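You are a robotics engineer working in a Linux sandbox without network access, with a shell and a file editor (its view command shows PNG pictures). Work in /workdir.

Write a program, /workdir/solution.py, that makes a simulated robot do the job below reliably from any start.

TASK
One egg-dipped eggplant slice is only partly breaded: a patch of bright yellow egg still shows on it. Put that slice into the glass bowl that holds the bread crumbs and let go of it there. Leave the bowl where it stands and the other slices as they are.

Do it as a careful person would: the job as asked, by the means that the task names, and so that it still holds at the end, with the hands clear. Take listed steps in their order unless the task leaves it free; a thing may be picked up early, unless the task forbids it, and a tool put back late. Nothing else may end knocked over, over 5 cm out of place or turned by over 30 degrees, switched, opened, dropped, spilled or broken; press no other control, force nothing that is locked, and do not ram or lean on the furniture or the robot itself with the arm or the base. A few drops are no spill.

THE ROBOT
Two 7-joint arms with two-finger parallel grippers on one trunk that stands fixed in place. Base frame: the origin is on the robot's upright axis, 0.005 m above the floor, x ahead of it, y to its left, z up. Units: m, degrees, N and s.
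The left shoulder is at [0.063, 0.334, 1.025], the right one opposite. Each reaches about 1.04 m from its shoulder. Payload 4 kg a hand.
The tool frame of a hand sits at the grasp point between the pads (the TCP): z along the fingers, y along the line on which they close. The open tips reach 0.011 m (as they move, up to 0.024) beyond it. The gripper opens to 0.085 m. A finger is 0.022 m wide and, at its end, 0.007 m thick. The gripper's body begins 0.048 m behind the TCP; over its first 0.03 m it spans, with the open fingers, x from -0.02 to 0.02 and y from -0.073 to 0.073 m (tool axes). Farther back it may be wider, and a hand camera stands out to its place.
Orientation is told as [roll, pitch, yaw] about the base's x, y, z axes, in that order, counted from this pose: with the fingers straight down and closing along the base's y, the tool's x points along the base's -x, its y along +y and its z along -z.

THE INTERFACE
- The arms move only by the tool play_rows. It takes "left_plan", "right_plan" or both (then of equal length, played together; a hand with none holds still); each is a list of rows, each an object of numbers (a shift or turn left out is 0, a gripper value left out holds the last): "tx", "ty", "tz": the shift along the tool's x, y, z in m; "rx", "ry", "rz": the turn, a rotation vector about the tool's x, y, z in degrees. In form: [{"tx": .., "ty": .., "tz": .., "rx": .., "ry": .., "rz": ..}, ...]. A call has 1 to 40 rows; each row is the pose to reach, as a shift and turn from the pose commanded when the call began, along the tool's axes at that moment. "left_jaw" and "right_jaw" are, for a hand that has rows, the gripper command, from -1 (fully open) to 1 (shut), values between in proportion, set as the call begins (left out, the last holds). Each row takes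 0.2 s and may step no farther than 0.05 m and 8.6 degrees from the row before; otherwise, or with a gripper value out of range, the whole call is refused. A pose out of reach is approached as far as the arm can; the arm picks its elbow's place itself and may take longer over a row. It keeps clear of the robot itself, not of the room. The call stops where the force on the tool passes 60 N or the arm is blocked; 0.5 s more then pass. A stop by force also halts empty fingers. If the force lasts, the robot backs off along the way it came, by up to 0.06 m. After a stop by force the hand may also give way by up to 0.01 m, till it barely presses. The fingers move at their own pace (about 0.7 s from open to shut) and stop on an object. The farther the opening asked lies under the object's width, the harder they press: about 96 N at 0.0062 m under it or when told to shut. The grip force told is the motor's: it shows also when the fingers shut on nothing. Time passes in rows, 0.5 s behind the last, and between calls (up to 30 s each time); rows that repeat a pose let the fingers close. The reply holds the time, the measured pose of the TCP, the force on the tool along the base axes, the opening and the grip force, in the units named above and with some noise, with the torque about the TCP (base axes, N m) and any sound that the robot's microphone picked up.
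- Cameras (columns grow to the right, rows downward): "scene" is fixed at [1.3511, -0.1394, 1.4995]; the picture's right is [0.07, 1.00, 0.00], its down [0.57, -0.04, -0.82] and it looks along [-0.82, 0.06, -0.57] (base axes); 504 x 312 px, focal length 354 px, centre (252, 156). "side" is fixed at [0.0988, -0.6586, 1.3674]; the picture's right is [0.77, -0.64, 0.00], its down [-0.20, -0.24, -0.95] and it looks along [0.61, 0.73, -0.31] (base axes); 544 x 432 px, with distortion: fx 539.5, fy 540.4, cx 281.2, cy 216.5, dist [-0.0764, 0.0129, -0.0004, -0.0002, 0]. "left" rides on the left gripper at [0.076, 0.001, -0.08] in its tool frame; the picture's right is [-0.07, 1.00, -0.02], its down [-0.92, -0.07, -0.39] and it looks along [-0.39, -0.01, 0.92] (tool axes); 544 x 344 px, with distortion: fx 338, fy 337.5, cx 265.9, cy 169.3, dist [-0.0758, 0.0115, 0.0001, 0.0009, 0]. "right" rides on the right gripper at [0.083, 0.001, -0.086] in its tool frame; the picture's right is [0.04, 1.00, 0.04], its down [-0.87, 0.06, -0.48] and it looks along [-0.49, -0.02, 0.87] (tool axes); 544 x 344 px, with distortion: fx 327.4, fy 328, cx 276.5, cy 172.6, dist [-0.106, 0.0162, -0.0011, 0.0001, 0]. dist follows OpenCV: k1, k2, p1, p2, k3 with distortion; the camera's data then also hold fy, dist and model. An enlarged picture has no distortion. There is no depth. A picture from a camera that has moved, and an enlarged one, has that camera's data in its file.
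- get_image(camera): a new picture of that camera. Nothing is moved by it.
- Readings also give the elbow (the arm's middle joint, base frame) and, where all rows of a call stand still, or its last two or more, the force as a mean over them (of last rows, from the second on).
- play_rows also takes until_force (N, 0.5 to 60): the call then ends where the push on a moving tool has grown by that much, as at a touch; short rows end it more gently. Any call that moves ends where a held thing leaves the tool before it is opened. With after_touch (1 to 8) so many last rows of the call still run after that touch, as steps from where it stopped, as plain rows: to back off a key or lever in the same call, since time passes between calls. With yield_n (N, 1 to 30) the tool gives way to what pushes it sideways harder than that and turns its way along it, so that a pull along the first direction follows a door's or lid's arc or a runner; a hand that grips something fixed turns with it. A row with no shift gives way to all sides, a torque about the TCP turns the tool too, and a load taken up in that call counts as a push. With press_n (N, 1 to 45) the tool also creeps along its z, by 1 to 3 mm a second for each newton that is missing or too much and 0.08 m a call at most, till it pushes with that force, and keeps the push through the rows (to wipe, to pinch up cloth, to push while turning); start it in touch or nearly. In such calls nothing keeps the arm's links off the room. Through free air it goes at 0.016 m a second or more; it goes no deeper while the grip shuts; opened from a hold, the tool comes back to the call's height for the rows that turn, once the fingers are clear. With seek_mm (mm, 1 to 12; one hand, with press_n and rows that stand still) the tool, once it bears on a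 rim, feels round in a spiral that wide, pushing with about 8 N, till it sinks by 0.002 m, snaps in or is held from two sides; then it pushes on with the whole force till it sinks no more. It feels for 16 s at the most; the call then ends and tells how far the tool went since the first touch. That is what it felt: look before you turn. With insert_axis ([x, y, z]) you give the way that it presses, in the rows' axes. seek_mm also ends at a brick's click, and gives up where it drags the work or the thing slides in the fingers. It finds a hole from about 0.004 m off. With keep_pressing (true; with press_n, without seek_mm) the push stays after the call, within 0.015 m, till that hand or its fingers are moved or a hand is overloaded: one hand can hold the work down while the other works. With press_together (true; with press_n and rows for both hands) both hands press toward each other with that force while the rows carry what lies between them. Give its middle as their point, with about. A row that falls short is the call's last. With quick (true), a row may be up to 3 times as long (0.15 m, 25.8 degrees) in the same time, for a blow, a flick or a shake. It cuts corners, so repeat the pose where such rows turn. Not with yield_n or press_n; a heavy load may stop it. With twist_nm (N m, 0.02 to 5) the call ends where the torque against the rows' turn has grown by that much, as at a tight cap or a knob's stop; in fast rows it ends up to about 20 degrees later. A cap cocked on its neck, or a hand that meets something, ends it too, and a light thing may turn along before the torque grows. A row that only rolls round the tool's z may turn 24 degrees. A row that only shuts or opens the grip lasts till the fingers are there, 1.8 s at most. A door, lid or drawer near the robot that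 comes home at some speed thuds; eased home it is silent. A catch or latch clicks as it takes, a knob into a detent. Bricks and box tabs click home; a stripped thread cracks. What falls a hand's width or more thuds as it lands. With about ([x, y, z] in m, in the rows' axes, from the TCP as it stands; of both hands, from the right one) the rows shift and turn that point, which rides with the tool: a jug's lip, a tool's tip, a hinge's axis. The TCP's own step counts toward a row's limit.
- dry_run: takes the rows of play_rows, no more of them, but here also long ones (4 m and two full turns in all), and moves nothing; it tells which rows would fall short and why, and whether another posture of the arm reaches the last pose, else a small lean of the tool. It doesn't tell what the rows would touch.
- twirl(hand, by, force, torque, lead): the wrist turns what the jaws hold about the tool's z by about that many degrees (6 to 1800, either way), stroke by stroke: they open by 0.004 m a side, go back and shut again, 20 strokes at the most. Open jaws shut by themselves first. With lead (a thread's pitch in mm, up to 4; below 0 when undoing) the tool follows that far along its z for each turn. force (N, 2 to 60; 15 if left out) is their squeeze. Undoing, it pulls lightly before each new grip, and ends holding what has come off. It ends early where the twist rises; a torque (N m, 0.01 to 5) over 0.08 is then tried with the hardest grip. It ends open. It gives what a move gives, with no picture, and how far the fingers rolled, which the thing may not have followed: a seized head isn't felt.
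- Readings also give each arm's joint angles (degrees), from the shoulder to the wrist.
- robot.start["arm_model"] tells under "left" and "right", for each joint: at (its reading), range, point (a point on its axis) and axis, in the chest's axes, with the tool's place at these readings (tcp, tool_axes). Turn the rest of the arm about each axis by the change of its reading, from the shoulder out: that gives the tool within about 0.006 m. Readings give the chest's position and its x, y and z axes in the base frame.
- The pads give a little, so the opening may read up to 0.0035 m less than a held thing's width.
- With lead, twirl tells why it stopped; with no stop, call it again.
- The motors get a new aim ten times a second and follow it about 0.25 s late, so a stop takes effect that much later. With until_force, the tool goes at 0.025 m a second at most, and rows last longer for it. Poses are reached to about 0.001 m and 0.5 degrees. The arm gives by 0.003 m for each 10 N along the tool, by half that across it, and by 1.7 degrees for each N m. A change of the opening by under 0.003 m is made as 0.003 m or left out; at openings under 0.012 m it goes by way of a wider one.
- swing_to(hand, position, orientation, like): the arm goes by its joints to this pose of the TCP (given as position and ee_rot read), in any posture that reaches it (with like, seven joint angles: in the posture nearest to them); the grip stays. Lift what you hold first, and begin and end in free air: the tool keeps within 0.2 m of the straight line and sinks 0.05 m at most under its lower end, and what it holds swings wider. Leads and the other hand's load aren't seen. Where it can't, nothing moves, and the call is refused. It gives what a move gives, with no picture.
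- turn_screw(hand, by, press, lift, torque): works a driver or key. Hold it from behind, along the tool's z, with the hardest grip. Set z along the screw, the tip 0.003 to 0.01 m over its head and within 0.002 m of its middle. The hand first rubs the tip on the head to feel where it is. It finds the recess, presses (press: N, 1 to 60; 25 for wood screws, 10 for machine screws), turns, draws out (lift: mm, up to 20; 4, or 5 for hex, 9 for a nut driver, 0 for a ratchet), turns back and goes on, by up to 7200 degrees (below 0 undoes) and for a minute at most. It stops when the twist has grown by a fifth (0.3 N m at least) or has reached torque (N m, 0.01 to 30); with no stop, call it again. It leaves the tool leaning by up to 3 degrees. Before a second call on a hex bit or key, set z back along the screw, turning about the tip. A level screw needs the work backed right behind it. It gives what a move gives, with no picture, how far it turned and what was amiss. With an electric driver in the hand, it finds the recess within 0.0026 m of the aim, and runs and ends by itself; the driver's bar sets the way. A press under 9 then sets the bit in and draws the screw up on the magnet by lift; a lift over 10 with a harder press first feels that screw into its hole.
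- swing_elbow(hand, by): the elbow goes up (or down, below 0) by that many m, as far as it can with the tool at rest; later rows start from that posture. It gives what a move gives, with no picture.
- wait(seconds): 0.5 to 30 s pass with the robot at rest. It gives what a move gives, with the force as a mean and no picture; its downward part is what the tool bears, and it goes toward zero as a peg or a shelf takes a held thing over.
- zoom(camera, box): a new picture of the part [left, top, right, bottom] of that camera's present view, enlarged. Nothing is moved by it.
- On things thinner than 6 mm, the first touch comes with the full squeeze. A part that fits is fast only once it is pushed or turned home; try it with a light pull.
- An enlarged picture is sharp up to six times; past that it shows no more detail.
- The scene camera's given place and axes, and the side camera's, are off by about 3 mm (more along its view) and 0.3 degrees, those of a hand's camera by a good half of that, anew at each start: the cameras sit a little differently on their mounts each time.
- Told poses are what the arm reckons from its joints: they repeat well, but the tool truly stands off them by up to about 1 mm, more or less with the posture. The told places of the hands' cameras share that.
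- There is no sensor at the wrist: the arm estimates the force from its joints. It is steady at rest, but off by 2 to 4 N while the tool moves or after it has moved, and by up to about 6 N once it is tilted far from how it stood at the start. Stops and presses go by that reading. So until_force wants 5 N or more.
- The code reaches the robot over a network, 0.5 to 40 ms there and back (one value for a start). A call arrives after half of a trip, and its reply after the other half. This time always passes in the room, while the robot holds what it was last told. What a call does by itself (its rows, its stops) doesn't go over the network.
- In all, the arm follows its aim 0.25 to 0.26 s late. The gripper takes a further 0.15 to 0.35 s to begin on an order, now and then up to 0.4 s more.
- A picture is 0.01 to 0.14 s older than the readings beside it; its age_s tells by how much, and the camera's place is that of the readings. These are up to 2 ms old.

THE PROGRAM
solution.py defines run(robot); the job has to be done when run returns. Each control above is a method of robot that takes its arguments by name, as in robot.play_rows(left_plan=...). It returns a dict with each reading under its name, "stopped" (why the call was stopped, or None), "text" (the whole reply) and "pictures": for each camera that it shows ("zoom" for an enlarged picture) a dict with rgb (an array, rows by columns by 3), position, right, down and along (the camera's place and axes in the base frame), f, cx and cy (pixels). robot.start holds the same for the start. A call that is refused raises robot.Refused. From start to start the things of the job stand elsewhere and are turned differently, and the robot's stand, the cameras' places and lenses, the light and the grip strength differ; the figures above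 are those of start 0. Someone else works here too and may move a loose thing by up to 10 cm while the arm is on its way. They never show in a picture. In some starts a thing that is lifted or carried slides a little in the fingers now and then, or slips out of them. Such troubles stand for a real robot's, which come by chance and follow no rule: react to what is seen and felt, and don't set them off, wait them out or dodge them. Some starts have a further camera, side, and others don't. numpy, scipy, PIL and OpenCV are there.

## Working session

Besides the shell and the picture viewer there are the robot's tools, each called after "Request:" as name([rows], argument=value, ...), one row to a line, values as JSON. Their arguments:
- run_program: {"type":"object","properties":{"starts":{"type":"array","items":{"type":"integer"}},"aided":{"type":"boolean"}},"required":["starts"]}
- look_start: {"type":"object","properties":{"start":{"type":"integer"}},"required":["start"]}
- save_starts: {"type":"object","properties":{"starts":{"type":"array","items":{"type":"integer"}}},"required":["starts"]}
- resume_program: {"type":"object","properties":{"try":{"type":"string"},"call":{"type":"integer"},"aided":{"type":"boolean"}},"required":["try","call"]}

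Start 0 reads:
time: 0.0
left_position: [0.3694, 0.0692, 1.1848]
left_ee_rot: [0.1, 0.0, 0.1]
left_force: [0.0, 0.0, 0.0]
left_torque: [0.0, 0.0, 0.0]
left_grip_width: 0.0851
left_finger_force: 0.2
left_joint angles: [37.2, 13.4, -3.9, 65.6, 0.9, 101.1, 139.1]
left_elbow: [0.14, 0.2759, 1.4341]
right_position: [0.3185, -0.1999, 1.2186]
right_ee_rot: [0.0, -0.1, 0.0]
right_force: [0.0, 0.0, 0.0]
right_torque: [0.0, 0.0, 0.0]
right_grip_width: 0.0851
right_finger_force: 0.0
right_joint angles: [107.0, -10.8, 64.9, 78.2, 10.2, 106.2, 140.4]
right_elbow: [0.09, -0.3971, 1.439]
chest position: [-0.0, -0.0001, 1.0248]
chest axes: [[1.0, 0.0003, 0.0], [-0.0003, 1.0, 0.0], [0.0, 0.0, 1.0]]
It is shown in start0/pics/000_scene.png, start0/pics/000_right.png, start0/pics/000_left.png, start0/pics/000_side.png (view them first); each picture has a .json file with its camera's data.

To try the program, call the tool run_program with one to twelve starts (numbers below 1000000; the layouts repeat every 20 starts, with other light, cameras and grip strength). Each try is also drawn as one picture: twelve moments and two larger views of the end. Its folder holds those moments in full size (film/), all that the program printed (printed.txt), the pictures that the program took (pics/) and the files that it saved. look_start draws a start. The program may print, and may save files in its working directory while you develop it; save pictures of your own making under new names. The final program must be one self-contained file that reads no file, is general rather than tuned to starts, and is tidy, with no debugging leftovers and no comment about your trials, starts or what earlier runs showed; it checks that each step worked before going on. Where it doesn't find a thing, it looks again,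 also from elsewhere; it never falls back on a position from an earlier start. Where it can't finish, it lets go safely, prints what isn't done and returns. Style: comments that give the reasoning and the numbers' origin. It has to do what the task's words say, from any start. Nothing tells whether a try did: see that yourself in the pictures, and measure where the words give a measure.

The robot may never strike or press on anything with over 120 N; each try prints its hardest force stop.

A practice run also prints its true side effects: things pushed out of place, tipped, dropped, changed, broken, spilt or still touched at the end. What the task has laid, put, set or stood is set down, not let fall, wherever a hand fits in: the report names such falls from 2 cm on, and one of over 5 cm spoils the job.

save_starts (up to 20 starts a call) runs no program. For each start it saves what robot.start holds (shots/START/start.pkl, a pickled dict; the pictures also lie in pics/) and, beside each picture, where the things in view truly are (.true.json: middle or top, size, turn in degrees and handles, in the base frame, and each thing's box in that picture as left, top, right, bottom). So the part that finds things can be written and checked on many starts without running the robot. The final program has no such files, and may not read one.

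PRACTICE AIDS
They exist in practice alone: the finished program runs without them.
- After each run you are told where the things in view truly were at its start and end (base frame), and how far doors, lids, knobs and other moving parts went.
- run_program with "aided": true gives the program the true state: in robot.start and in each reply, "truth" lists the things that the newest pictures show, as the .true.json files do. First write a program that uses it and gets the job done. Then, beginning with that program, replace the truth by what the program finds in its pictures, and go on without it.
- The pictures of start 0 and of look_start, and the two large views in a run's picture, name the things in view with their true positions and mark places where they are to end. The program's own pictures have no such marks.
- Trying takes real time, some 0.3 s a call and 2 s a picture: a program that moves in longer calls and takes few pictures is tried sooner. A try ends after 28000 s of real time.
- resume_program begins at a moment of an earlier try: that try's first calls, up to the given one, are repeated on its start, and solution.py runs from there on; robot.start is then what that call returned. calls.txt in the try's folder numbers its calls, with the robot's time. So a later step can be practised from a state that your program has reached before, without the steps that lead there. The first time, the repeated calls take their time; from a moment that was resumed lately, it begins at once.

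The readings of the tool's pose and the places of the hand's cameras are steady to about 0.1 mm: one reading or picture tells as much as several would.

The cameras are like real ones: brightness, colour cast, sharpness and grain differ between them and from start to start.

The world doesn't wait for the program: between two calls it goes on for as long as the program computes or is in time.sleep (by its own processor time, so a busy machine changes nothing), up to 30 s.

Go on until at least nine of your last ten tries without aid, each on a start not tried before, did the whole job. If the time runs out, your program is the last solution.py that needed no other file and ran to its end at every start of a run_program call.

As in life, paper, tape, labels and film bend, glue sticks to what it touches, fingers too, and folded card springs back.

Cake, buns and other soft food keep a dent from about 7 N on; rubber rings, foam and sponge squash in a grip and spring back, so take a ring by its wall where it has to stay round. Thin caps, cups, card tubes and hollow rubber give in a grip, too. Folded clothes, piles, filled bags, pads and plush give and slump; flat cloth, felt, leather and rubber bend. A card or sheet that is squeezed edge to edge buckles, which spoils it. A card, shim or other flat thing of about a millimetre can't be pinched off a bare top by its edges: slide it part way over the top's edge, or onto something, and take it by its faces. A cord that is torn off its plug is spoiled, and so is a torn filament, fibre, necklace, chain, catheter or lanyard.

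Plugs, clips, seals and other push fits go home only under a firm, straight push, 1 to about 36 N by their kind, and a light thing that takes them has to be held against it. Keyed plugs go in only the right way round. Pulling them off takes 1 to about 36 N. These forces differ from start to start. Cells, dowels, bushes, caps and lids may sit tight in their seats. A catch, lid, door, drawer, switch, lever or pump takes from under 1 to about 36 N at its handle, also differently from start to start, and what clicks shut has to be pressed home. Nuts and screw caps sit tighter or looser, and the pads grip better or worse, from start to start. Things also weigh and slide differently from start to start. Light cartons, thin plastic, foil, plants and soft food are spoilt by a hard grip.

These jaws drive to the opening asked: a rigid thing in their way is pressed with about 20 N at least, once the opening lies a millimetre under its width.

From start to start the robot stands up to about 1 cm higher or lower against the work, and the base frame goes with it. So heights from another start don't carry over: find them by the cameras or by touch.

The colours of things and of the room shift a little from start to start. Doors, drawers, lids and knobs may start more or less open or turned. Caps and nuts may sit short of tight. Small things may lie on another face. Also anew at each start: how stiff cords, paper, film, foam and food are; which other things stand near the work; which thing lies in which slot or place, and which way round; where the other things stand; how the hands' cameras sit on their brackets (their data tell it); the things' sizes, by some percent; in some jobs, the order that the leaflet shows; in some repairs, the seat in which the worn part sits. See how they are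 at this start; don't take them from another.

```bash
cd /workdir; ls -laR . | head -50; cat start0/pics/*.json; nproc; python3 -c "import cv2, scipy; print(cv2.__version__, scipy.__version__)"
```

```text
.:
total 16
drwxr-xr-x  4 agent agent 4096 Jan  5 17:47 .
drwxr-xr-x 22 root  root  4096 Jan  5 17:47 ..
drwxr-xr-x  2 agent agent 4096 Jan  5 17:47 pics
drwxr-xr-x  3 agent agent 4096 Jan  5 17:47 start0

./pics:
total 8
drwxr-xr-x 2 agent agent 4096 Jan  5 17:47 .
drwxr-xr-x 4 agent agent 4096 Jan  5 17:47 ..

./start0:
total 12
drwxr-xr-x 3 agent agent 4096 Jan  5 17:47 .
drwxr-xr-x 4 agent agent 4096 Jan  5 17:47 ..
drwxr-xr-x 2 agent agent 4096 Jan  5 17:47 pics

./start0/pics:
total 1060
drwxr-xr-x 2 agent agent   4096 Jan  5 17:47 .
drwxr-xr-x 3 agent agent   4096 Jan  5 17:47 ..
-rw-r--r-- 1 agent agent    276 Jan  1  1970 000_left.json
-rw-r--r-- 1 agent agent 224725 Jan  1  1970 000_left.png
-rw-r--r-- 1 agent agent    276 Jan  1  1970 000_right.json
-rw-r--r-- 1 agent agent 269182 Jan  1  1970 000_right.png
-rw-r--r-- 1 agent agent    198 Jan  1  1970 000_scene.json
-rw-r--r-- 1 agent agent 236372 Jan  1  1970 000_scene.png
-rw-r--r-- 1 agent agent    277 Jan  1  1970 000_side.json
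-rw-r--r-- 1 agent agent 326792 Jan  1  1970 000_side.png
{"position": [0.2935, 0.0686, 1.2652], "right": [0.0655, 0.9977, 0.018], "down": [0.9171, -0.0673, 0.3931], "along": [0.3933, -0.0092, -0.9193], "f": 338.0, "cx": 265.9, "cy": 169.3, "fy": 337.5, "dist": [-0.0758, 0.0115, 0.0001, 0.0009, 0], "model": "radial", "age_s": 0.046}{"position": [0.2344, -0.1992, 1.3039], "right": [-0.0418, 0.9983, -0.0416], "down": [0.872, 0.0568, 0.4863], "along": [0.4877, -0.016, -0.8729], "f": 327.4, "cx": 276.5, "cy": 172.6, "fy": 328.0, "dist": [-0.106, 0.0162, -0.0011, 0.0001, 0], "model": "radial", "age_s": 0.05}{"position": [1.3511, -0.1394, 1.4995], "right": [0.0714, 0.9974, 0.0], "down": [0.5686, -0.0407, -0.8216], "along": [-0.8195, 0.0587, -0.5701], "f": 353.5, "cx": 252.0, "cy": 156.0, "age_s": 0.051}{"position": [0.0988, -0.6586, 1.3674], "right": [0.7681, -0.6403, 0.0], "down": [-0.2005, -0.2405, -0.9497], "along": [0.6081, 0.7295, -0.3131], "f": 539.5, "cx": 281.2, "cy": 216.5, "fy": 540.4, "dist": [-0.0764, 0.0129, -0.0004, -0.0002, 0], "model": "radial", "age_s": 0.1}2
4.12.0 1.16.1
```

View /workdir/start0/pics/000_scene.png

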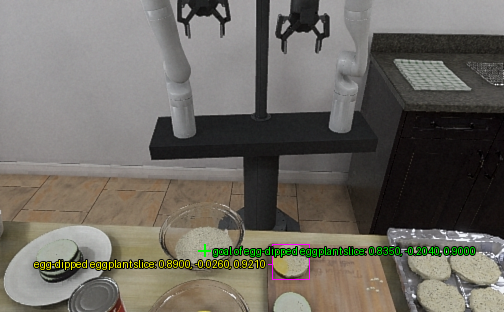

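View /workdir/start0/pics/000_right.png

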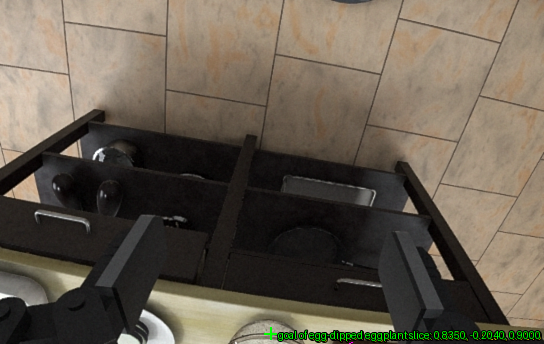

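View /workdir/start0/pics/000_left.png

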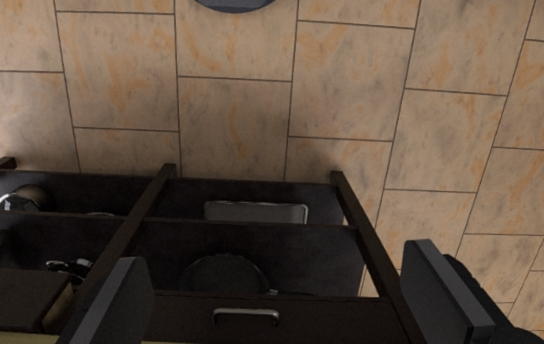

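View /workdir/start0/pics/000_side.png

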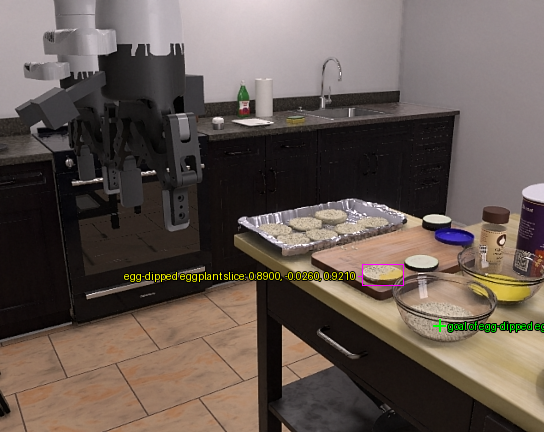

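Request:
save_starts(starts=[0,1,2,3,4,5,6,7,8,9,10,11,12,13,14,15,16,17,18,19])

```text
shots/0: start.pkl, pics/000_scene.true.json, pics/000_right.true.json, pics/000_left.true.json, pics/000_side.true.json
shots/1: start.pkl, pics/000_scene.true.json, pics/000_right.true.json, pics/000_left.true.json, pics/000_side.true.json
shots/2: start.pkl, pics/000_scene.true.json, pics/000_right.true.json, pics/000_left.true.json, pics/000_side.true.json
shots/3: start.pkl, pics/000_scene.true.json, pics/000_right.true.json, pics/000_left.true.json, pics/000_side.true.json
shots/4: start.pkl, pics/000_scene.true.json, pics/000_right.true.json, pics/000_left.true.json, pics/000_side.true.json
shots/5: start.pkl, pics/000_scene.true.json, pics/000_right.true.json, pics/000_left.true.json, pics/000_side.true.json
shots/6: start.pkl, pics/000_scene.true.json, pics/000_right.true.json, pics/000_left.true.json, pics/000_side.true.json
shots/7: start.pkl, pics/000_scene.true.json, pics/000_right.true.json, pics/000_left.true.json, pics/000_side.true.json
shots/8: start.pkl, pics/000_scene.true.json, pics/000_right.true.json, pics/000_left.true.json, pics/000_side.true.json
shots/9: start.pkl, pics/000_scene.true.json, pics/000_right.true.json, pics/000_left.true.json, pics/000_side.true.json
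shots/10: start.pkl, pics/000_scene.true.json, pics/000_right.true.json, pics/000_left.true.json, pics/000_side.true.json
shots/11: start.pkl, pics/000_scene.true.json, pics/000_right.true.json, pics/000_left.true.json, pics/000_side.true.json
shots/12: start.pkl, pics/000_scene.true.json, pics/000_right.true.json, pics/000_left.true.json, pics/000_side.true.json
shots/13: start.pkl, pics/000_scene.true.json, pics/000_right.true.json, pics/000_left.true.json, pics/000_side.true.json
shots/14: start.pkl, pics/000_scene.true.json, pics/000_right.true.json, pics/000_left.true.json, pics/000_side.true.json
shots/15: start.pkl, pics/000_scene.true.json, pics/000_right.true.json, pics/000_left.true.json, pics/000_side.true.json
shots/16: start.pkl, pics/000_scene.true.json, pics/000_right.true.json, pics/000_left.true.json, pics/000_side.true.json
shots/17: start.pkl, pics/000_scene.true.json, pics/000_right.true.json, pics/000_left.true.json, pics/000_side.true.json
shots/18: start.pkl, pics/000_scene.true.json, pics/000_right.true.json, pics/000_left.true.json, pics/000_side.true.json
shots/19: start.pkl, pics/000_scene.true.json, pics/000_right.true.json, pics/000_left.true.json, pics/000_side.true.json
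```

```bash
cd /workdir; ls shots/0/pics; for f in shots/0/pics/*.true.json; do echo $f; cat $f; echo; done; python3 -c "
import pickle
d=pickle.load(open('shots/0/start.pkl','rb'))
for k,v in d.items():
    if k=='pictures':
        for c,p in v.items(): print(c,{a:(b if a!='rgb' else b.shape) for a,b in p.items()})
    else: print(k,repr(v))
"
for i in $(seq 0 19); do echo $i; cat shots/$i/pics/000_scene.true.json; echo; done
```

```text
000_left.json
000_left.png
000_left.true.json
000_right.json
000_right.png
000_right.true.json
000_scene.json
000_scene.png
000_scene.true.json
000_side.json
000_side.png
000_side.true.json
shots/0/pics/000_left.true.json
{"time_s": 0.0, "things": [{"name": "egg-dipped eggplant slice", "centre": [0.89, -0.026, 0.921], "size": [0.073, 0.084, 0.012], "yaw": 62.0, "tilt": 0, "foot_top_z": [0.915, 0.927]}, {"name": "crumb bowl", "top": [0.835, -0.204, 0.9], "size": [0.075, 0.075], "yaw": 2.0}]}
shots/0/pics/000_right.true.json
{"time_s": 0.0, "things": [{"name": "egg-dipped eggplant slice", "centre": [0.89, -0.026, 0.921], "size": [0.073, 0.084, 0.012], "yaw": 62.0, "tilt": 0, "foot_top_z": [0.915, 0.927], "box": [334, 350, 371, 362]}, {"name": "crumb bowl", "top": [0.835, -0.204, 0.9], "size": [0.075, 0.075], "yaw": 2.0}]}
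shots/0/pics/000_scene.true.json
{"time_s": 0.0, "things": [{"name": "egg-dipped eggplant slice", "centre": [0.89, -0.026, 0.921], "size": [0.073, 0.084, 0.012], "yaw": 62.0, "tilt": 0, "foot_top_z": [0.915, 0.927], "box": [272, 244, 309, 279]}, {"name": "crumb bowl", "top": [0.835, -0.204, 0.9], "size": [0.075, 0.075], "yaw": 2.0}]}
shots/0/pics/000_side.true.json
{"time_s": 0.0, "things": [{"name": "egg-dipped eggplant slice", "centre": [0.89, -0.026, 0.921], "size": [0.073, 0.084, 0.012], "yaw": 62.0, "tilt": 0, "foot_top_z": [0.915, 0.927], "box": [362, 264, 403, 285]}, {"name": "crumb bowl", "top": [0.835, -0.204, 0.9], "size": [0.075, 0.075], "yaw": 2.0}]}
stopped None
text 'time: 0.0\nleft_position: [0.3694, 0.0692, 1.1848]\nleft_ee_rot: [0.1, 0.0, 0.1]\nleft_force: [0.0, 0.0, 0.0]\nleft_torque: [0.0, 0.0, 0.0]\nleft_grip_width: 0.0851\nleft_finger_force: 0.2\nleft_joint angles: [37.2, 13.4, -3.9, 65.6, 0.9, 101.1, 139.1]\nleft_elbow: [0.14, 0.2759, 1.4341]\nright_position: [0.3185, -0.1999, 1.2186]\nright_ee_rot: [0.0, -0.1, 0.0]\nright_force: [0.0, 0.0, 0.0]\nright_torque: [0.0, 0.0, 0.0]\nright_grip_width: 0.0851\nright_finger_force: 0.0\nright_joint angles: [107.0, -10.8, 64.9, 78.2, 10.2, 106.2, 140.4]\nright_elbow: [0.09, -0.3971, 1.439]\nchest position: [-0.0, -0.0001, 1.0248]\nchest axes: [[1.0, 0.0003, 0.0], [-0.0003, 1.0, 0.0], [0.0, 0.0, 1.0]]'
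time 0.0
left_position [0.3694, 0.0692, 1.1848]
left_ee_rot [0.1, 0.0, 0.1]
left_force [0.0, 0.0, 0.0]
left_torque [0.0, 0.0, 0.0]
left_grip_width 0.0851
left_finger_force 0.2
left_joint angles [37.2, 13.4, -3.9, 65.6, 0.9, 101.1, 139.1]
left_elbow [0.14, 0.2759, 1.4341]
right_position [0.3185, -0.1999, 1.2186]
right_ee_rot [0.0, -0.1, 0.0]
right_force [0.0, 0.0, 0.0]
right_torque [0.0, 0.0, 0.0]
right_grip_width 0.0851
right_finger_force 0.0
right_joint angles [107.0, -10.8, 64.9, 78.2, 10.2, 106.2, 140.4]
right_elbow [0.09, -0.3971, 1.439]
chest position [-0.0, -0.0001, 1.0248]
chest axes [[1.0, 0.0003, 0.0], [-0.0003, 1.0, 0.0], [0.0, 0.0, 1.0]]
scene {'position': array([ 1.3511, -0.1394,  1.4995]), 'right': array([0.0714, 0.9974, 0.    ]), 'down': array([ 0.5686, -0.0407, -0.8216]), 'along': array([-0.8195,  0.0587, -0.5701]), 'f': 353.5, 'cx': 252.0, 'cy': 156.0, 'age_s': 0.051, 'rgb': (312, 504, 3)}
right {'position': array([ 0.2344, -0.1992,  1.3039]), 'right': array([-0.0418,  0.9983, -0.0416]), 'down': array([0.872 , 0.0568, 0.4863]), 'along': array([ 0.4877, -0.016 , -0.8729]), 'f': 327.4, 'cx': 276.5, 'cy': 172.6, 'fy': 328.0, 'dist': array([-1.06e-01,  1.62e-02, -1.10e-03,  1.00e-04,  0.00e+00]), 'model': 'radial', 'age_s': 0.05, 'rgb': (344, 544, 3)}
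left {'position': array([0.2935, 0.0686, 1.2652]), 'right': array([0.0655, 0.9977, 0.018 ]), 'down': array([ 0.9171, -0.0673,  0.3931]), 'along': array([ 0.3933, -0.0092, -0.9193]), 'f': 338.0, 'cx': 265.9, 'cy': 169.3, 'fy': 337.5, 'dist': array([-0.0758,  0.0115,  0.0001,  0.0009,  0.    ]), 'model': 'radial', 'age_s': 0.046, 'rgb': (344, 544, 3)}
side {'position': array([ 0.0988, -0.6586,  1.3674]), 'right': array([ 0.7681, -0.6403,  0.    ]), 'down': array([-0.2005, -0.2405, -0.9497]), 'along': array([ 0.6081,  0.7295, -0.3131]), 'f': 539.5, 'cx': 281.2, 'cy': 216.5, 'fy': 540.4, 'dist': array([-0.0764,  0.0129, -0.0004, -0.0002,  0.    ]), 'model': 'radial', 'age_s': 0.1, 'rgb': (432, 544, 3)}
arm_model {'left': {'at': [37.17, 13.39, -3.92, 65.6, 0.95, 101.09, 139.14], 'range': [[-175.0, 175.0], [-126.0, 126.0], [-175.0, 175.0], [2.0, 145.0], [-175.0, 175.0], [-117.0, 117.0], [-175.0, 175.0]], 'point': [[0.06, 0.33, -0.1284], [0.0632, 0.3343, 0.0], [0.1059, 0.3099, 0.2047], [0.1406, 0.2757, 0.4094], [0.2912, 0.1372, 0.4494], [0.3698, 0.0691, 0.4697], [0.3696, 0.0691, 0.3023]], 'axis': [[0.0, 0.0, -1.0], [0.6042, 0.7968, 0.0], [0.1845, -0.1399, 0.9728], [0.6558, 0.7548, -0.0158], [0.7429, -0.6414, 0.1915], [0.6535, 0.7569, 0.0004], [-0.0004, 0.0009, -1.0]], 'slides': [False, False, False, False, False, False, False], 'tcp': [0.3696, 0.0692, 0.1602], 'tool_axes': [[-1.0, -0.0009, 0.0004], [-0.0009, 1.0, 0.0009], [-0.0004, 0.0009, -1.0]]}, 'right': {'at': [107.05, -10.83, 64.95, 78.15, 10.24, 106.17, 140.39], 'range': [[-175.0, 175.0], [-126.0, 126.0], [-175.0, 175.0], [2.0, 145.0], [-175.0, 175.0], [-117.0, 117.0], [-175.0, 175.0]], 'point': [[0.06, -0.33, -0.1284], [0.0651, -0.3284, 0.0], [0.0828, -0.3643, 0.2066], [0.0902, -0.3975, 0.4144], [0.2401, -0.2652, 0.4737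], [0.3183, -0.2002, 0.5033], [0.3184, -0.2001, 0.3358]], 'axis': [[0.0, 0.0, 1.0], [-0.9561, -0.2931, 0.0], [-0.0551, 0.1796, -0.9822], [-0.6657, 0.7266, 0.1701], [-0.7396, -0.6122, -0.2795], [-0.6375, 0.7704, -0.0006], [-0.0011, -0.0002, 1.0]], 'slides': [False, False, False, False, False, False, False], 'tcp': [0.3185, -0.2001, 0.1938], 'tool_axes': [[-1.0, 0.0001, -0.0011], [0.0001, 1.0, 0.0002], [0.0011, 0.0002, -1.0]]}}
0
{"time_s": 0.0, "things": [{"name": "egg-dipped eggplant slice", "centre": [0.89, -0.026, 0.921], "size": [0.073, 0.084, 0.012], "yaw": 62.0, "tilt": 0, "foot_top_z": [0.915, 0.927], "box": [272, 244, 309, 279]}, {"name": "crumb bowl", "top": [0.835, -0.204, 0.9], "size": [0.075, 0.075], "yaw": 2.0}]}
1
{"time_s": 0.0, "things": [{"name": "egg-dipped eggplant slice", "centre": [0.856, -0.056, 0.931], "size": [0.073, 0.084, 0.012], "yaw": 62.0, "tilt": 0, "foot_top_z": [0.925, 0.937], "box": [234, 239, 265, 270]}, {"name": "crumb bowl", "top": [0.814, -0.23, 0.911], "size": [0.075, 0.075], "yaw": 176.0}]}
2
{"time_s": 0.0, "things": [{"name": "egg-dipped eggplant slice", "centre": [0.871, -0.059, 0.916], "size": [0.073, 0.084, 0.012], "yaw": 62.0, "tilt": 0, "foot_top_z": [0.91, 0.922], "box": [193, 235, 231, 269]}, {"name": "crumb bowl", "top": [0.84, -0.227, 0.895], "size": [0.075, 0.075], "yaw": -1.0}]}
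3
{"time_s": 0.0, "things": [{"name": "egg-dipped eggplant slice", "centre": [0.894, -0.028, 0.932], "size": [0.073, 0.084, 0.012], "yaw": 66.0, "tilt": 0, "foot_top_z": [0.926, 0.938], "box": [273, 245, 301, 277]}, {"name": "crumb bowl", "top": [0.856, -0.195, 0.911], "size": [0.075, 0.075], "yaw": 172.0}]}
4
{"time_s": 0.0, "things": [{"name": "egg-dipped eggplant slice", "centre": [0.896, 0.06, 0.929], "size": [0.073, 0.084, 0.012], "yaw": 66.0, "tilt": 0, "foot_top_z": [0.923, 0.935], "box": [337, 149, 373, 174]}, {"name": "crumb bowl", "top": [0.859, -0.16, 0.909], "size": [0.075, 0.075], "yaw": -178.0}]}
5
{"time_s": 0.0, "things": [{"name": "egg-dipped eggplant slice", "centre": [0.841, 0.116, 0.925], "size": [0.073, 0.084, 0.012], "yaw": 75.0, "tilt": 0, "foot_top_z": [0.919, 0.931], "box": [283, 240, 314, 276]}, {"name": "crumb bowl", "top": [0.83, -0.062, 0.904], "size": [0.075, 0.075], "yaw": 178.0}]}
6
{"time_s": 0.0, "things": [{"name": "egg-dipped eggplant slice", "centre": [0.861, 0.066, 0.923], "size": [0.073, 0.084, 0.012], "yaw": 70.0, "tilt": 0, "foot_top_z": [0.917, 0.929], "box": [314, 217, 348, 253]}, {"name": "crumb bowl", "top": [0.842, -0.135, 0.903], "size": [0.075, 0.075], "yaw": -93.0}]}
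7
{"time_s": 0.0, "things": [{"name": "egg-dipped eggplant slice", "centre": [0.887, 0.205, 0.926], "size": [0.073, 0.084, 0.012], "yaw": 76.0, "tilt": 0, "foot_top_z": [0.92, 0.932], "box": [152, 238, 198, 272]}, {"name": "crumb bowl", "top": [0.89, 0.051, 0.906], "size": [0.075, 0.075], "yaw": -174.0}]}
8
{"time_s": 0.0, "things": [{"name": "egg-dipped eggplant slice", "centre": [0.829, 0.142, 0.929], "size": [0.073, 0.084, 0.012], "yaw": 76.0, "tilt": 0, "foot_top_z": [0.923, 0.935], "box": [348, 180, 386, 212]}, {"name": "crumb bowl", "top": [0.807, -0.02, 0.909], "size": [0.075, 0.075], "yaw": -85.0}]}
9
{"time_s": 0.0, "things": [{"name": "egg-dipped eggplant slice", "centre": [0.843, 0.053, 0.933], "size": [0.073, 0.084, 0.012], "yaw": 66.0, "tilt": 0, "foot_top_z": [0.927, 0.939], "box": [235, 232, 265, 261]}, {"name": "crumb bowl", "top": [0.808, -0.097, 0.913], "size": [0.075, 0.075], "yaw": -91.0}]}
10
{"time_s": 0.0, "things": [{"name": "egg-dipped eggplant slice", "centre": [0.837, -0.005, 0.922], "size": [0.073, 0.084, 0.012], "yaw": 61.0, "tilt": 0, "foot_top_z": [0.916, 0.928], "box": [318, 183, 345, 208]}, {"name": "crumb bowl", "top": [0.804, -0.187, 0.901], "size": [0.075, 0.075], "yaw": 3.0}]}
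11
{"time_s": 0.0, "things": [{"name": "egg-dipped eggplant slice", "centre": [0.872, 0.173, 0.932], "size": [0.073, 0.084, 0.012], "yaw": 75.0, "tilt": 0, "foot_top_z": [0.926, 0.938], "box": [228, 237, 264, 271]}, {"name": "crumb bowl", "top": [0.861, -0.052, 0.912], "size": [0.075, 0.075], "yaw": 106.0}]}
12
{"time_s": 0.0, "things": [{"name": "egg-dipped eggplant slice", "centre": [0.884, 0.118, 0.924], "size": [0.073, 0.084, 0.012], "yaw": 68.0, "tilt": 0, "foot_top_z": [0.918, 0.93], "box": [315, 210, 341, 237]}, {"name": "crumb bowl", "top": [0.885, -0.104, 0.904], "size": [0.075, 0.075], "yaw": -81.0}]}
13
{"time_s": 0.0, "things": [{"name": "egg-dipped eggplant slice", "centre": [0.856, 0.017, 0.916], "size": [0.073, 0.084, 0.012], "yaw": 72.0, "tilt": 0, "foot_top_z": [0.91, 0.922], "box": [171, 231, 213, 267]}, {"name": "crumb bowl", "top": [0.848, -0.135, 0.895], "size": [0.075, 0.075], "yaw": -2.0}]}
14
{"time_s": 0.0, "things": [{"name": "egg-dipped eggplant slice", "centre": [0.855, 0.011, 0.928], "size": [0.073, 0.084, 0.012], "yaw": 62.0, "tilt": 0, "foot_top_z": [0.922, 0.934], "box": [327, 185, 353, 211]}, {"name": "crumb bowl", "top": [0.802, -0.221, 0.908], "size": [0.075, 0.075], "yaw": 88.0}]}
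15
{"time_s": 0.0, "things": [{"name": "egg-dipped eggplant slice", "centre": [0.83, -0.038, 0.933], "size": [0.073, 0.084, 0.012], "yaw": 61.0, "tilt": 0, "foot_top_z": [0.927, 0.939], "box": [204, 233, 239, 266]}, {"name": "crumb bowl", "top": [0.771, -0.301, 0.912], "size": [0.075, 0.075], "yaw": 91.0}, {"name": "glass crumb bowl", "centre": [0.771, -0.301, 0.942], "size": [0.174, 0.172, 0.07], "yaw": 91.0, "tilt": 0, "foot_top_z": [0.907, 0.977], "box": [123, 137, 191, 196]}]}
16
{"time_s": 0.0, "things": [{"name": "egg-dipped eggplant slice", "centre": [0.835, 0.132, 0.932], "size": [0.073, 0.084, 0.012], "yaw": 69.0, "tilt": 0, "foot_top_z": [0.926, 0.938], "box": [146, 233, 186, 265]}, {"name": "crumb bowl", "top": [0.831, -0.13, 0.912], "size": [0.075, 0.075], "yaw": -85.0}]}
17
{"time_s": 0.0, "things": [{"name": "egg-dipped eggplant slice", "centre": [0.844, 0.153, 0.929], "size": [0.073, 0.084, 0.012], "yaw": 77.0, "tilt": 0, "foot_top_z": [0.923, 0.935], "box": [264, 237, 297, 273]}, {"name": "crumb bowl", "top": [0.84, -0.008, 0.908], "size": [0.075, 0.075], "yaw": -80.0}]}
18
{"time_s": 0.0, "things": [{"name": "egg-dipped eggplant slice", "centre": [0.818, -0.032, 0.922], "size": [0.073, 0.084, 0.012], "yaw": 64.0, "tilt": 0, "foot_top_z": [0.916, 0.928], "box": [310, 221, 344, 255]}, {"name": "crumb bowl", "top": [0.791, -0.198, 0.901], "size": [0.075, 0.075], "yaw": -99.0}]}
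19
{"time_s": 0.0, "things": [{"name": "egg-dipped eggplant slice", "centre": [0.856, 0.149, 0.92], "size": [0.073, 0.084, 0.012], "yaw": 76.0, "tilt": 0, "foot_top_z": [0.914, 0.926], "box": [115, 240, 161, 273]}, {"name": "crumb bowl", "top": [0.849, -0.018, 0.899], "size": [0.075, 0.075], "yaw": 1.0}]}
```

```bash
cd /workdir; mkdir -p tmp; python3 -c "
import pickle,numpy as np,cv2
for cam in ['scene','side']:
  ims=[]
  for i in range(20):
    d=pickle.load(open(f'shots/{i}/start.pkl','rb'))
    p=d['pictures'].get(cam)
    print(i,cam,{a:(b if a!='rgb' else b.shape) for a,b in p.items()}, d['left_position'], d['right_position'])
    im=np.ascontiguousarray(p['rgb'][...,::-1]); cv2.putText(im,str(i),(5,25),0,0.8,(0,0,255),2)
    ims.append(im)
  for k in range(2):
    s=ims[k*12:k*12+12]
    while len(s)%3: s.append(s[0]*0)
    cv2.imwrite(f'tmp/m_{cam}{k}.png',np.vstack([np.hstack(s[j:j+3]) for j in range(0,len(s),3)]))
"
```

```text
0 scene {'position': array([ 1.3511, -0.1394,  1.4995]), 'right': array([0.0714, 0.9974, 0.    ]), 'down': array([ 0.5686, -0.0407, -0.8216]), 'along': array([-0.8195,  0.0587, -0.5701]), 'f': 353.5, 'cx': 252.0, 'cy': 156.0, 'age_s': 0.051, 'rgb': (312, 504, 3)} [0.3694, 0.0692, 1.1848] [0.3185, -0.1999, 1.2186]
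1 scene {'position': array([1.1204, 0.0337, 1.7215]), 'right': array([-0.2934,  0.956 ,  0.    ]), 'down': array([ 0.7621,  0.2339, -0.6037]), 'along': array([-0.5771, -0.1771, -0.7972]), 'f': 307.8, 'cx': 252.0, 'cy': 156.0, 'age_s': 0.032, 'rgb': (312, 504, 3)} [0.3708, 0.0657, 1.1924] [0.3154, -0.2041, 1.2216]
2 scene {'position': array([1.1626, 0.2275, 1.595 ]), 'right': array([-0.5428,  0.8398,  0.    ]), 'down': array([ 0.5857,  0.3786, -0.7167]), 'along': array([-0.6019, -0.389 , -0.6974]), 'f': 347.4, 'cx': 252.0, 'cy': 156.0, 'age_s': 0.032, 'rgb': (312, 504, 3)} [0.3691, 0.0729, 1.1514] [0.3935, -0.2376, 1.1864]
3 scene {'position': array([ 1.1128, -0.1364,  1.785 ]), 'right': array([0.0863, 0.9963, 0.    ]), 'down': array([ 0.8297, -0.0718, -0.5536]), 'along': array([-0.5515,  0.0478, -0.8328]), 'f': 310.4, 'cx': 252.0, 'cy': 156.0, 'age_s': 0.138, 'rgb': (312, 504, 3)} [0.3694, 0.0716, 1.1678] [0.3056, -0.22, 1.2379]
4 scene {'position': array([ 0.5762, -0.64  ,  1.6586]), 'right': array([ 0.9959, -0.0906,  0.    ]), 'down': array([-0.0634, -0.6972, -0.714 ]), 'along': array([ 0.0647,  0.7111, -0.7001]), 'f': 428.6, 'cx': 252.0, 'cy': 156.0, 'age_s': 0.029, 'rgb': (312, 504, 3)} [0.3608, 0.1065, 1.1645] [0.3504, -0.1359, 1.1646]
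5 scene {'position': array([ 1.1346, -0.0417,  1.6994]), 'right': array([0.158 , 0.9874, 0.    ]), 'down': array([ 0.7714, -0.1234, -0.6243]), 'along': array([-0.6164,  0.0986, -0.7812]), 'f': 341.7, 'cx': 252.0, 'cy': 156.0, 'age_s': 0.127, 'rgb': (312, 504, 3)} [0.3308, 0.1789, 1.1953] [0.3585, -0.1141, 1.1606]
6 scene {'position': array([ 1.1538, -0.3021,  1.6579]), 'right': array([0.4937, 0.8696, 0.    ]), 'down': array([ 0.6418, -0.3644, -0.6748]), 'along': array([-0.5868,  0.3331, -0.738 ]), 'f': 377.7, 'cx': 252.0, 'cy': 156.0, 'age_s': 0.086, 'rgb': (312, 504, 3)} [0.3613, 0.1049, 1.1584] [0.3493, -0.1398, 1.2046]
7 scene {'position': array([1.0067, 0.718 , 1.4977]), 'right': array([-0.8769,  0.4808,  0.    ]), 'down': array([ 0.2732,  0.4982, -0.8229]), 'along': array([-0.3956, -0.7216, -0.5682]), 'f': 392.8, 'cx': 252.0, 'cy': 156.0, 'age_s': 0.132, 'rgb': (312, 504, 3)} [0.4127, 0.2024, 1.1622] [0.3701, -0.0681, 1.1617]
8 scene {'position': array([ 0.7038, -0.3943,  1.7361]), 'right': array([0.9677, 0.2522, 0.    ]), 'down': array([ 0.2027, -0.7777, -0.5951]), 'along': array([-0.1501,  0.5759, -0.8036]), 'f': 424.3, 'cx': 252.0, 'cy': 156.0, 'age_s': 0.085, 'rgb': (312, 504, 3)} [0.3236, 0.1905, 1.2354] [0.3644, -0.0908, 1.1646]
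9 scene {'position': array([1.4213, 0.1648, 1.9088]), 'right': array([-0.1895,  0.9819,  0.    ]), 'down': array([ 0.7212,  0.1392, -0.6786]), 'along': array([-0.6663, -0.1286, -0.7345]), 'f': 428.6, 'cx': 252.0, 'cy': 156.0, 'age_s': 0.088, 'rgb': (312, 504, 3)} [0.3427, 0.1558, 1.2184] [0.3508, -0.1351, 1.1689]
10 scene {'position': array([ 0.9983, -0.7687,  1.9637]), 'right': array([0.862 , 0.5069, 0.    ]), 'down': array([ 0.3825, -0.6505, -0.6562]), 'along': array([-0.3326,  0.5656, -0.7546]), 'f': 428.6, 'cx': 252.0, 'cy': 156.0, 'age_s': 0.043, 'rgb': (312, 504, 3)} [0.3632, 0.0974, 1.1575] [0.3787, -0.261, 1.1575]
11 scene {'position': array([1.1867, 0.405 , 1.6119]), 'right': array([-0.5796,  0.8149,  0.    ]), 'down': array([ 0.5688,  0.4046, -0.716 ]), 'along': array([-0.5835, -0.415 , -0.6981]), 'f': 338.7, 'cx': 252.0, 'cy': 156.0, 'age_s': 0.035, 'rgb': (312, 504, 3)} [0.3458, 0.1481, 1.2045] [0.3505, -0.1365, 1.1678]
12 scene {'position': array([ 1.2201, -0.3676,  2.0608]), 'right': array([0.5443, 0.8389, 0.    ]), 'down': array([ 0.6896, -0.4475, -0.5694]), 'along': array([-0.4777,  0.3099, -0.8221]), 'f': 428.6, 'cx': 252.0, 'cy': 156.0, 'age_s': 0.095, 'rgb': (312, 504, 3)} [0.3494, 0.139, 1.207] [0.3466, -0.1457, 1.1908]
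13 scene {'position': array([1.1164, 0.3942, 1.5619]), 'right': array([-0.6559,  0.7549,  0.    ]), 'down': array([ 0.5026,  0.4367, -0.7461]), 'along': array([-0.5632, -0.4894, -0.6658]), 'f': 385.9, 'cx': 252.0, 'cy': 156.0, 'age_s': 0.075, 'rgb': (312, 504, 3)} [0.4238, 0.178, 1.1512] [0.4207, -0.1864, 1.1515]
14 scene {'position': array([ 1.011 , -0.6355,  2.0513]), 'right': array([0.8067, 0.5909, 0.    ]), 'down': array([ 0.4875, -0.6656, -0.5651]), 'along': array([-0.3339,  0.4559, -0.825 ]), 'f': 428.6, 'cx': 252.0, 'cy': 156.0, 'age_s': 0.032, 'rgb': (312, 504, 3)} [0.368, 0.0777, 1.1639] [0.3269, -0.1857, 1.2368]
15 scene {'position': array([0.9833, 0.1689, 1.7555]), 'right': array([-0.6086,  0.7935,  0.    ]), 'down': array([ 0.6754,  0.518 , -0.5249]), 'along': array([-0.4165, -0.3194, -0.8512]), 'f': 351.3, 'cx': 252.0, 'cy': 156.0, 'age_s': 0.031, 'rgb': (312, 504, 3)} [0.3677, 0.0794, 1.168] [0.3918, -0.2411, 1.168]
16 scene {'position': array([0.873 , 0.5831, 1.623 ]), 'right': array([-0.8899,  0.4561,  0.    ]), 'down': array([ 0.3176,  0.6197, -0.7177]), 'along': array([-0.3274, -0.6387, -0.6963]), 'f': 362.3, 'cx': 252.0, 'cy': 156.0, 'age_s': 0.04, 'rgb': (312, 504, 3)} [0.3344, 0.1722, 1.2264] [0.355, -0.1254, 1.2054]
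17 scene {'position': array([1.1478, 0.156 , 1.7049]), 'right': array([-0.2172,  0.9761,  0.    ]), 'down': array([ 0.7806,  0.1737, -0.6004]), 'along': array([-0.5861, -0.1304, -0.7997]), 'f': 351.2, 'cx': 252.0, 'cy': 156.0, 'age_s': 0.111, 'rgb': (312, 504, 3)} [0.3475, 0.144, 1.1646] [0.3665, -0.0839, 1.1645]
18 scene {'position': array([ 1.0587, -0.4357,  1.6074]), 'right': array([0.6188, 0.7856, 0.    ]), 'down': array([ 0.5519, -0.4347, -0.7116]), 'along': array([-0.5591,  0.4403, -0.7025]), 'f': 355.0, 'cx': 252.0, 'cy': 156.0, 'age_s': 0.091, 'rgb': (312, 504, 3)} [0.355, 0.1234, 1.1833] [0.3343, -0.1717, 1.2251]
19 scene {'position': array([0.6977, 0.7355, 1.5219]), 'right': array([-0.996 ,  0.0892,  0.    ]), 'down': array([ 0.0488,  0.5456, -0.8366]), 'along': array([-0.0746, -0.8333, -0.5478]), 'f': 428.6, 'cx': 252.0, 'cy': 156.0, 'age_s': 0.092, 'rgb': (312, 504, 3)} [0.4214, 0.1842, 1.1553] [0.3652, -0.0912, 1.1816]
0 side {'position': array([ 0.0988, -0.6586,  1.3674]), 'right': array([ 0.7681, -0.6403,  0.    ]), 'down': array([-0.2005, -0.2405, -0.9497]), 'along': array([ 0.6081,  0.7295, -0.3131]), 'f': 539.5, 'cx': 281.2, 'cy': 216.5, 'fy': 540.4, 'dist': array([-0.0764,  0.0129, -0.0004, -0.0002,  0.    ]), 'model': 'radial', 'age_s': 0.1, 'rgb': (432, 544, 3)} [0.3694, 0.0692, 1.1848] [0.3185, -0.1999, 1.2186]
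1 side {'position': array([1.2509, 0.7582, 1.5442]), 'right': array([-0.7925,  0.6099,  0.    ]), 'down': array([ 0.2547,  0.331 , -0.9086]), 'along': array([-0.5541, -0.7201, -0.4177]), 'f': 534.1, 'cx': 262.9, 'cy': 214.3, 'fy': 535.8, 'dist': array([-0.0604,  0.0165,  0.0004,  0.0001,  0.    ]), 'model': 'radial', 'age_s': 0.034, 'rgb': (432, 544, 3)} [0.3708, 0.0657, 1.1924] [0.3154, -0.2041, 1.2216]
2 side {'position': array([0.0373, 0.8461, 1.3432]), 'right': array([-0.8498, -0.527 ,  0.    ]), 'down': array([-0.102 ,  0.1645, -0.9811]), 'along': array([ 0.5171, -0.8338, -0.1935]), 'f': 534.1, 'cx': 277.0, 'cy': 223.7, 'fy': 534.8, 'dist': array([-0.069 ,  0.0133, -0.0007,  0.0013,  0.    ]), 'model': 'radial', 'age_s': 0.039, 'rgb': (432, 544, 3)} [0.3691, 0.0729, 1.1514] [0.3935, -0.2376, 1.1864]
3 side {'position': array([ 0.0735, -0.6971,  1.2912]), 'right': array([ 0.7721, -0.6355,  0.    ]), 'down': array([-0.1296, -0.1575, -0.979 ]), 'along': array([ 0.6222,  0.7559, -0.204 ]), 'f': 544.9, 'cx': 280.1, 'cy': 208.2, 'fy': 545.8, 'dist': array([-0.0984,  0.0253, -0.0004, -0.0024,  0.    ]), 'model': 'radial', 'age_s': 0.11, 'rgb': (432, 544, 3)} [0.3694, 0.0716, 1.1678] [0.3056, -0.22, 1.2379]
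4 side {'position': array([0.1497, 0.6067, 1.2658]), 'right': array([-0.8073, -0.5902,  0.    ]), 'down': array([-0.1002,  0.1371, -0.9855]), 'along': array([ 0.5816, -0.7956, -0.1698]), 'f': 505.0, 'cx': 279.1, 'cy': 213.9, 'fy': 504.5, 'dist': array([-0.0562,  0.015 ,  0.0007, -0.0007,  0.    ]), 'model': 'radial', 'age_s': 0.033, 'rgb': (432, 544, 3)} [0.3608, 0.1065, 1.1645] [0.3504, -0.1359, 1.1646]
5 side {'position': array([1.2904, 0.4052, 1.3178]), 'right': array([-0.494 ,  0.8695,  0.    ]), 'down': array([ 0.306 ,  0.1738, -0.936 ]), 'along': array([-0.8139, -0.4624, -0.3519]), 'f': 450.6, 'cx': 274.1, 'cy': 219.4, 'fy': 450.0, 'dist': array([-0.09  ,  0.0295,  0.0007, -0.    ,  0.    ]), 'model': 'radial', 'age_s': 0.137, 'rgb': (432, 544, 3)} [0.3308, 0.1789, 1.1953] [0.3585, -0.1141, 1.1606]
6 side {'position': array([ 0.7907, -0.7866,  1.3489]), 'right': array([0.969, 0.247, 0.   ]), 'down': array([ 0.088 , -0.3451, -0.9344]), 'along': array([-0.2308,  0.9055, -0.3562]), 'f': 544.5, 'cx': 278.5, 'cy': 224.1, 'fy': 541.8, 'dist': array([-1.027e-01,  1.550e-02, -2.000e-04, -1.000e-04,  0.000e+00]), 'model': 'radial', 'age_s': 0.08, 'rgb': (432, 544, 3)} [0.3613, 0.1049, 1.1584] [0.3493, -0.1398, 1.2046]
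7 side {'position': array([1.6944, 0.5269, 1.4051]), 'right': array([-0.3834,  0.9236,  0.    ]), 'down': array([ 0.2914,  0.121 , -0.9489]), 'along': array([-0.8764, -0.3638, -0.3155]), 'f': 561.4, 'cx': 280.9, 'cy': 229.0, 'fy': 560.0, 'dist': array([-0.1173,  0.0111,  0.0013,  0.0017,  0.    ]), 'model': 'radial', 'age_s': 0.133, 'rgb': (432, 544, 3)} [0.4127, 0.2024, 1.1622] [0.3701, -0.0681, 1.1617]
8 side {'position': array([1.3193, 0.3529, 1.3142]), 'right': array([-0.3877,  0.9218,  0.    ]), 'down': array([ 0.3133,  0.1318, -0.9405]), 'along': array([-0.8669, -0.3646, -0.3399]), 'f': 470.5, 'cx': 266.9, 'cy': 212.8, 'fy': 470.1, 'dist': array([-0.1194,  0.0199,  0.0007,  0.0003,  0.    ]), 'model': 'radial', 'age_s': 0.1, 'rgb': (432, 544, 3)} [0.3236, 0.1905, 1.2354] [0.3644, -0.0908, 1.1646]
9 side {'position': array([1.1431, 0.5327, 1.3668]), 'right': array([-0.6933,  0.7207,  0.    ]), 'down': array([ 0.2853,  0.2745, -0.9183]), 'along': array([-0.6618, -0.6366, -0.3959]), 'f': 479.9, 'cx': 275.5, 'cy': 212.6, 'fy': 482.1, 'dist': array([-0.12  ,  0.0113, -0.0008,  0.0008,  0.    ]), 'model': 'radial', 'age_s': 0.058, 'rgb': (432, 544, 3)} [0.3427, 0.1558, 1.2184] [0.3508, -0.1351, 1.1689]
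10 side {'position': array([1.3639, 0.0847, 1.3355]), 'right': array([-0.2224,  0.9749,  0.    ]), 'down': array([ 0.3703,  0.0845, -0.9251]), 'along': array([-0.9019, -0.2058, -0.3798]), 'f': 472.2, 'cx': 270.5, 'cy': 219.1, 'fy': 472.7, 'dist': array([-1.241e-01,  1.550e-02, -1.000e-04,  9.000e-04,  0.000e+00]), 'model': 'radial', 'age_s': 0.025, 'rgb': (432, 544, 3)} [0.3632, 0.0974, 1.1575] [0.3787, -0.261, 1.1575]
11 side {'position': array([-0.0309,  0.9713,  1.3989]), 'right': array([-0.8179, -0.5753,  0.    ]), 'down': array([-0.1297,  0.1845, -0.9742]), 'along': array([ 0.5605, -0.7969, -0.2255]), 'f': 544.9, 'cx': 267.5, 'cy': 212.5, 'fy': 545.9, 'dist': array([-0.1311,  0.0337, -0.0014,  0.0006,  0.    ]), 'model': 'radial', 'age_s': 0.048, 'rgb': (432, 544, 3)} [0.3458, 0.1481, 1.2045] [0.3505, -0.1365, 1.1678]
12 side {'position': array([ 1.4203, -0.0302,  1.3847]), 'right': array([0.0904, 0.9959, 0.    ]), 'down': array([ 0.4484, -0.0407, -0.8929]), 'along': array([-0.8892,  0.0808, -0.4503]), 'f': 499.5, 'cx': 262.0, 'cy': 217.6, 'fy': 498.9, 'dist': array([-0.0808,  0.0268,  0.0012, -0.0006,  0.    ]), 'model': 'radial', 'age_s': 0.091, 'rgb': (432, 544, 3)} [0.3494, 0.139, 1.207] [0.3466, -0.1457, 1.1908]
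13 side {'position': array([ 1.3297, -0.208 ,  1.4026]), 'right': array([0.2568, 0.9665, 0.    ]), 'down': array([ 0.4727, -0.1256, -0.8723]), 'along': array([-0.843 ,  0.224 , -0.4891]), 'f': 530.7, 'cx': 282.5, 'cy': 227.4, 'fy': 530.2, 'dist': array([-0.1125,  0.0444, -0.0026,  0.0014,  0.    ]), 'model': 'radial', 'age_s': 0.124, 'rgb': (432, 544, 3)} [0.4238, 0.178, 1.1512] [0.4207, -0.1864, 1.1515]
14 side {'position': array([ 0.7788, -0.8382,  1.3552]), 'right': array([0.9691, 0.2468, 0.    ]), 'down': array([ 0.0907, -0.3562, -0.93  ]), 'along': array([-0.2295,  0.9012, -0.3676]), 'f': 537.3, 'cx': 258.7, 'cy': 215.3, 'fy': 538.3, 'dist': array([-0.1114,  0.0378, -0.0004,  0.0023,  0.    ]), 'model': 'radial', 'age_s': 0.03, 'rgb': (432, 544, 3)} [0.368, 0.0777, 1.1639] [0.3269, -0.1857, 1.2368]
15 side {'position': array([0.6499, 0.6524, 1.2717]), 'right': array([-0.9978,  0.0662,  0.    ]), 'down': array([ 0.0147,  0.2219, -0.975 ]), 'along': array([-0.0646, -0.9728, -0.2223]), 'f': 482.5, 'cx': 265.8, 'cy': 215.6, 'fy': 480.0, 'dist': array([-0.077 ,  0.0242,  0.0004, -0.0005,  0.    ]), 'model': 'radial', 'age_s': 0.022, 'rgb': (432, 544, 3)} [0.3677, 0.0794, 1.168] [0.3918, -0.2411, 1.168]
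16 side {'position': array([ 0.3087, -0.7108,  1.331 ]), 'right': array([ 0.8635, -0.5043,  0.    ]), 'down': array([-0.14  , -0.2397, -0.9607]), 'along': array([ 0.4845,  0.8296, -0.2775]), 'f': 528.8, 'cx': 266.5, 'cy': 220.7, 'fy': 527.6, 'dist': array([-0.0656,  0.0273,  0.    ,  0.0018,  0.    ]), 'model': 'radial', 'age_s': 0.018, 'rgb': (432, 544, 3)} [0.3344, 0.1722, 1.2264] [0.355, -0.1254, 1.2054]
17 side {'position': array([1.651 , 0.4438, 1.4558]), 'right': array([-0.3609,  0.9326,  0.    ]), 'down': array([ 0.3385,  0.131 , -0.9318]), 'along': array([-0.869 , -0.3363, -0.3629]), 'f': 528.8, 'cx': 276.3, 'cy': 217.9, 'fy': 529.4, 'dist': array([-0.0888,  0.0267, -0.0003, -0.0002,  0.    ]), 'model': 'radial', 'age_s': 0.09, 'rgb': (432, 544, 3)} [0.3475, 0.144, 1.1646] [0.3665, -0.0839, 1.1645]
18 side {'position': array([1.2113, 0.3492, 1.3621]), 'right': array([-0.5598,  0.8286,  0.    ]), 'down': array([ 0.3401,  0.2298, -0.9119]), 'along': array([-0.7556, -0.5105, -0.4104]), 'f': 462.7, 'cx': 272.0, 'cy': 216.1, 'fy': 463.0, 'dist': array([-0.1117,  0.0385,  0.0004,  0.0002,  0.    ]), 'model': 'radial', 'age_s': 0.088, 'rgb': (432, 544, 3)} [0.355, 0.1234, 1.1833] [0.3343, -0.1717, 1.2251]
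19 side {'position': array([1.384 , 0.069 , 1.3679]), 'right': array([0.0182, 0.9998, 0.    ]), 'down': array([ 0.4304, -0.0078, -0.9026]), 'along': array([-0.9025,  0.0164, -0.4305]), 'f': 496.1, 'cx': 268.6, 'cy': 206.6, 'fy': 495.2, 'dist': array([-0.0695,  0.0111,  0.0006, -0.0008,  0.    ]), 'model': 'radial', 'age_s': 0.096, 'rgb': (432, 544, 3)} [0.4214, 0.1842, 1.1553] [0.3652, -0.0912, 1.1816]
```

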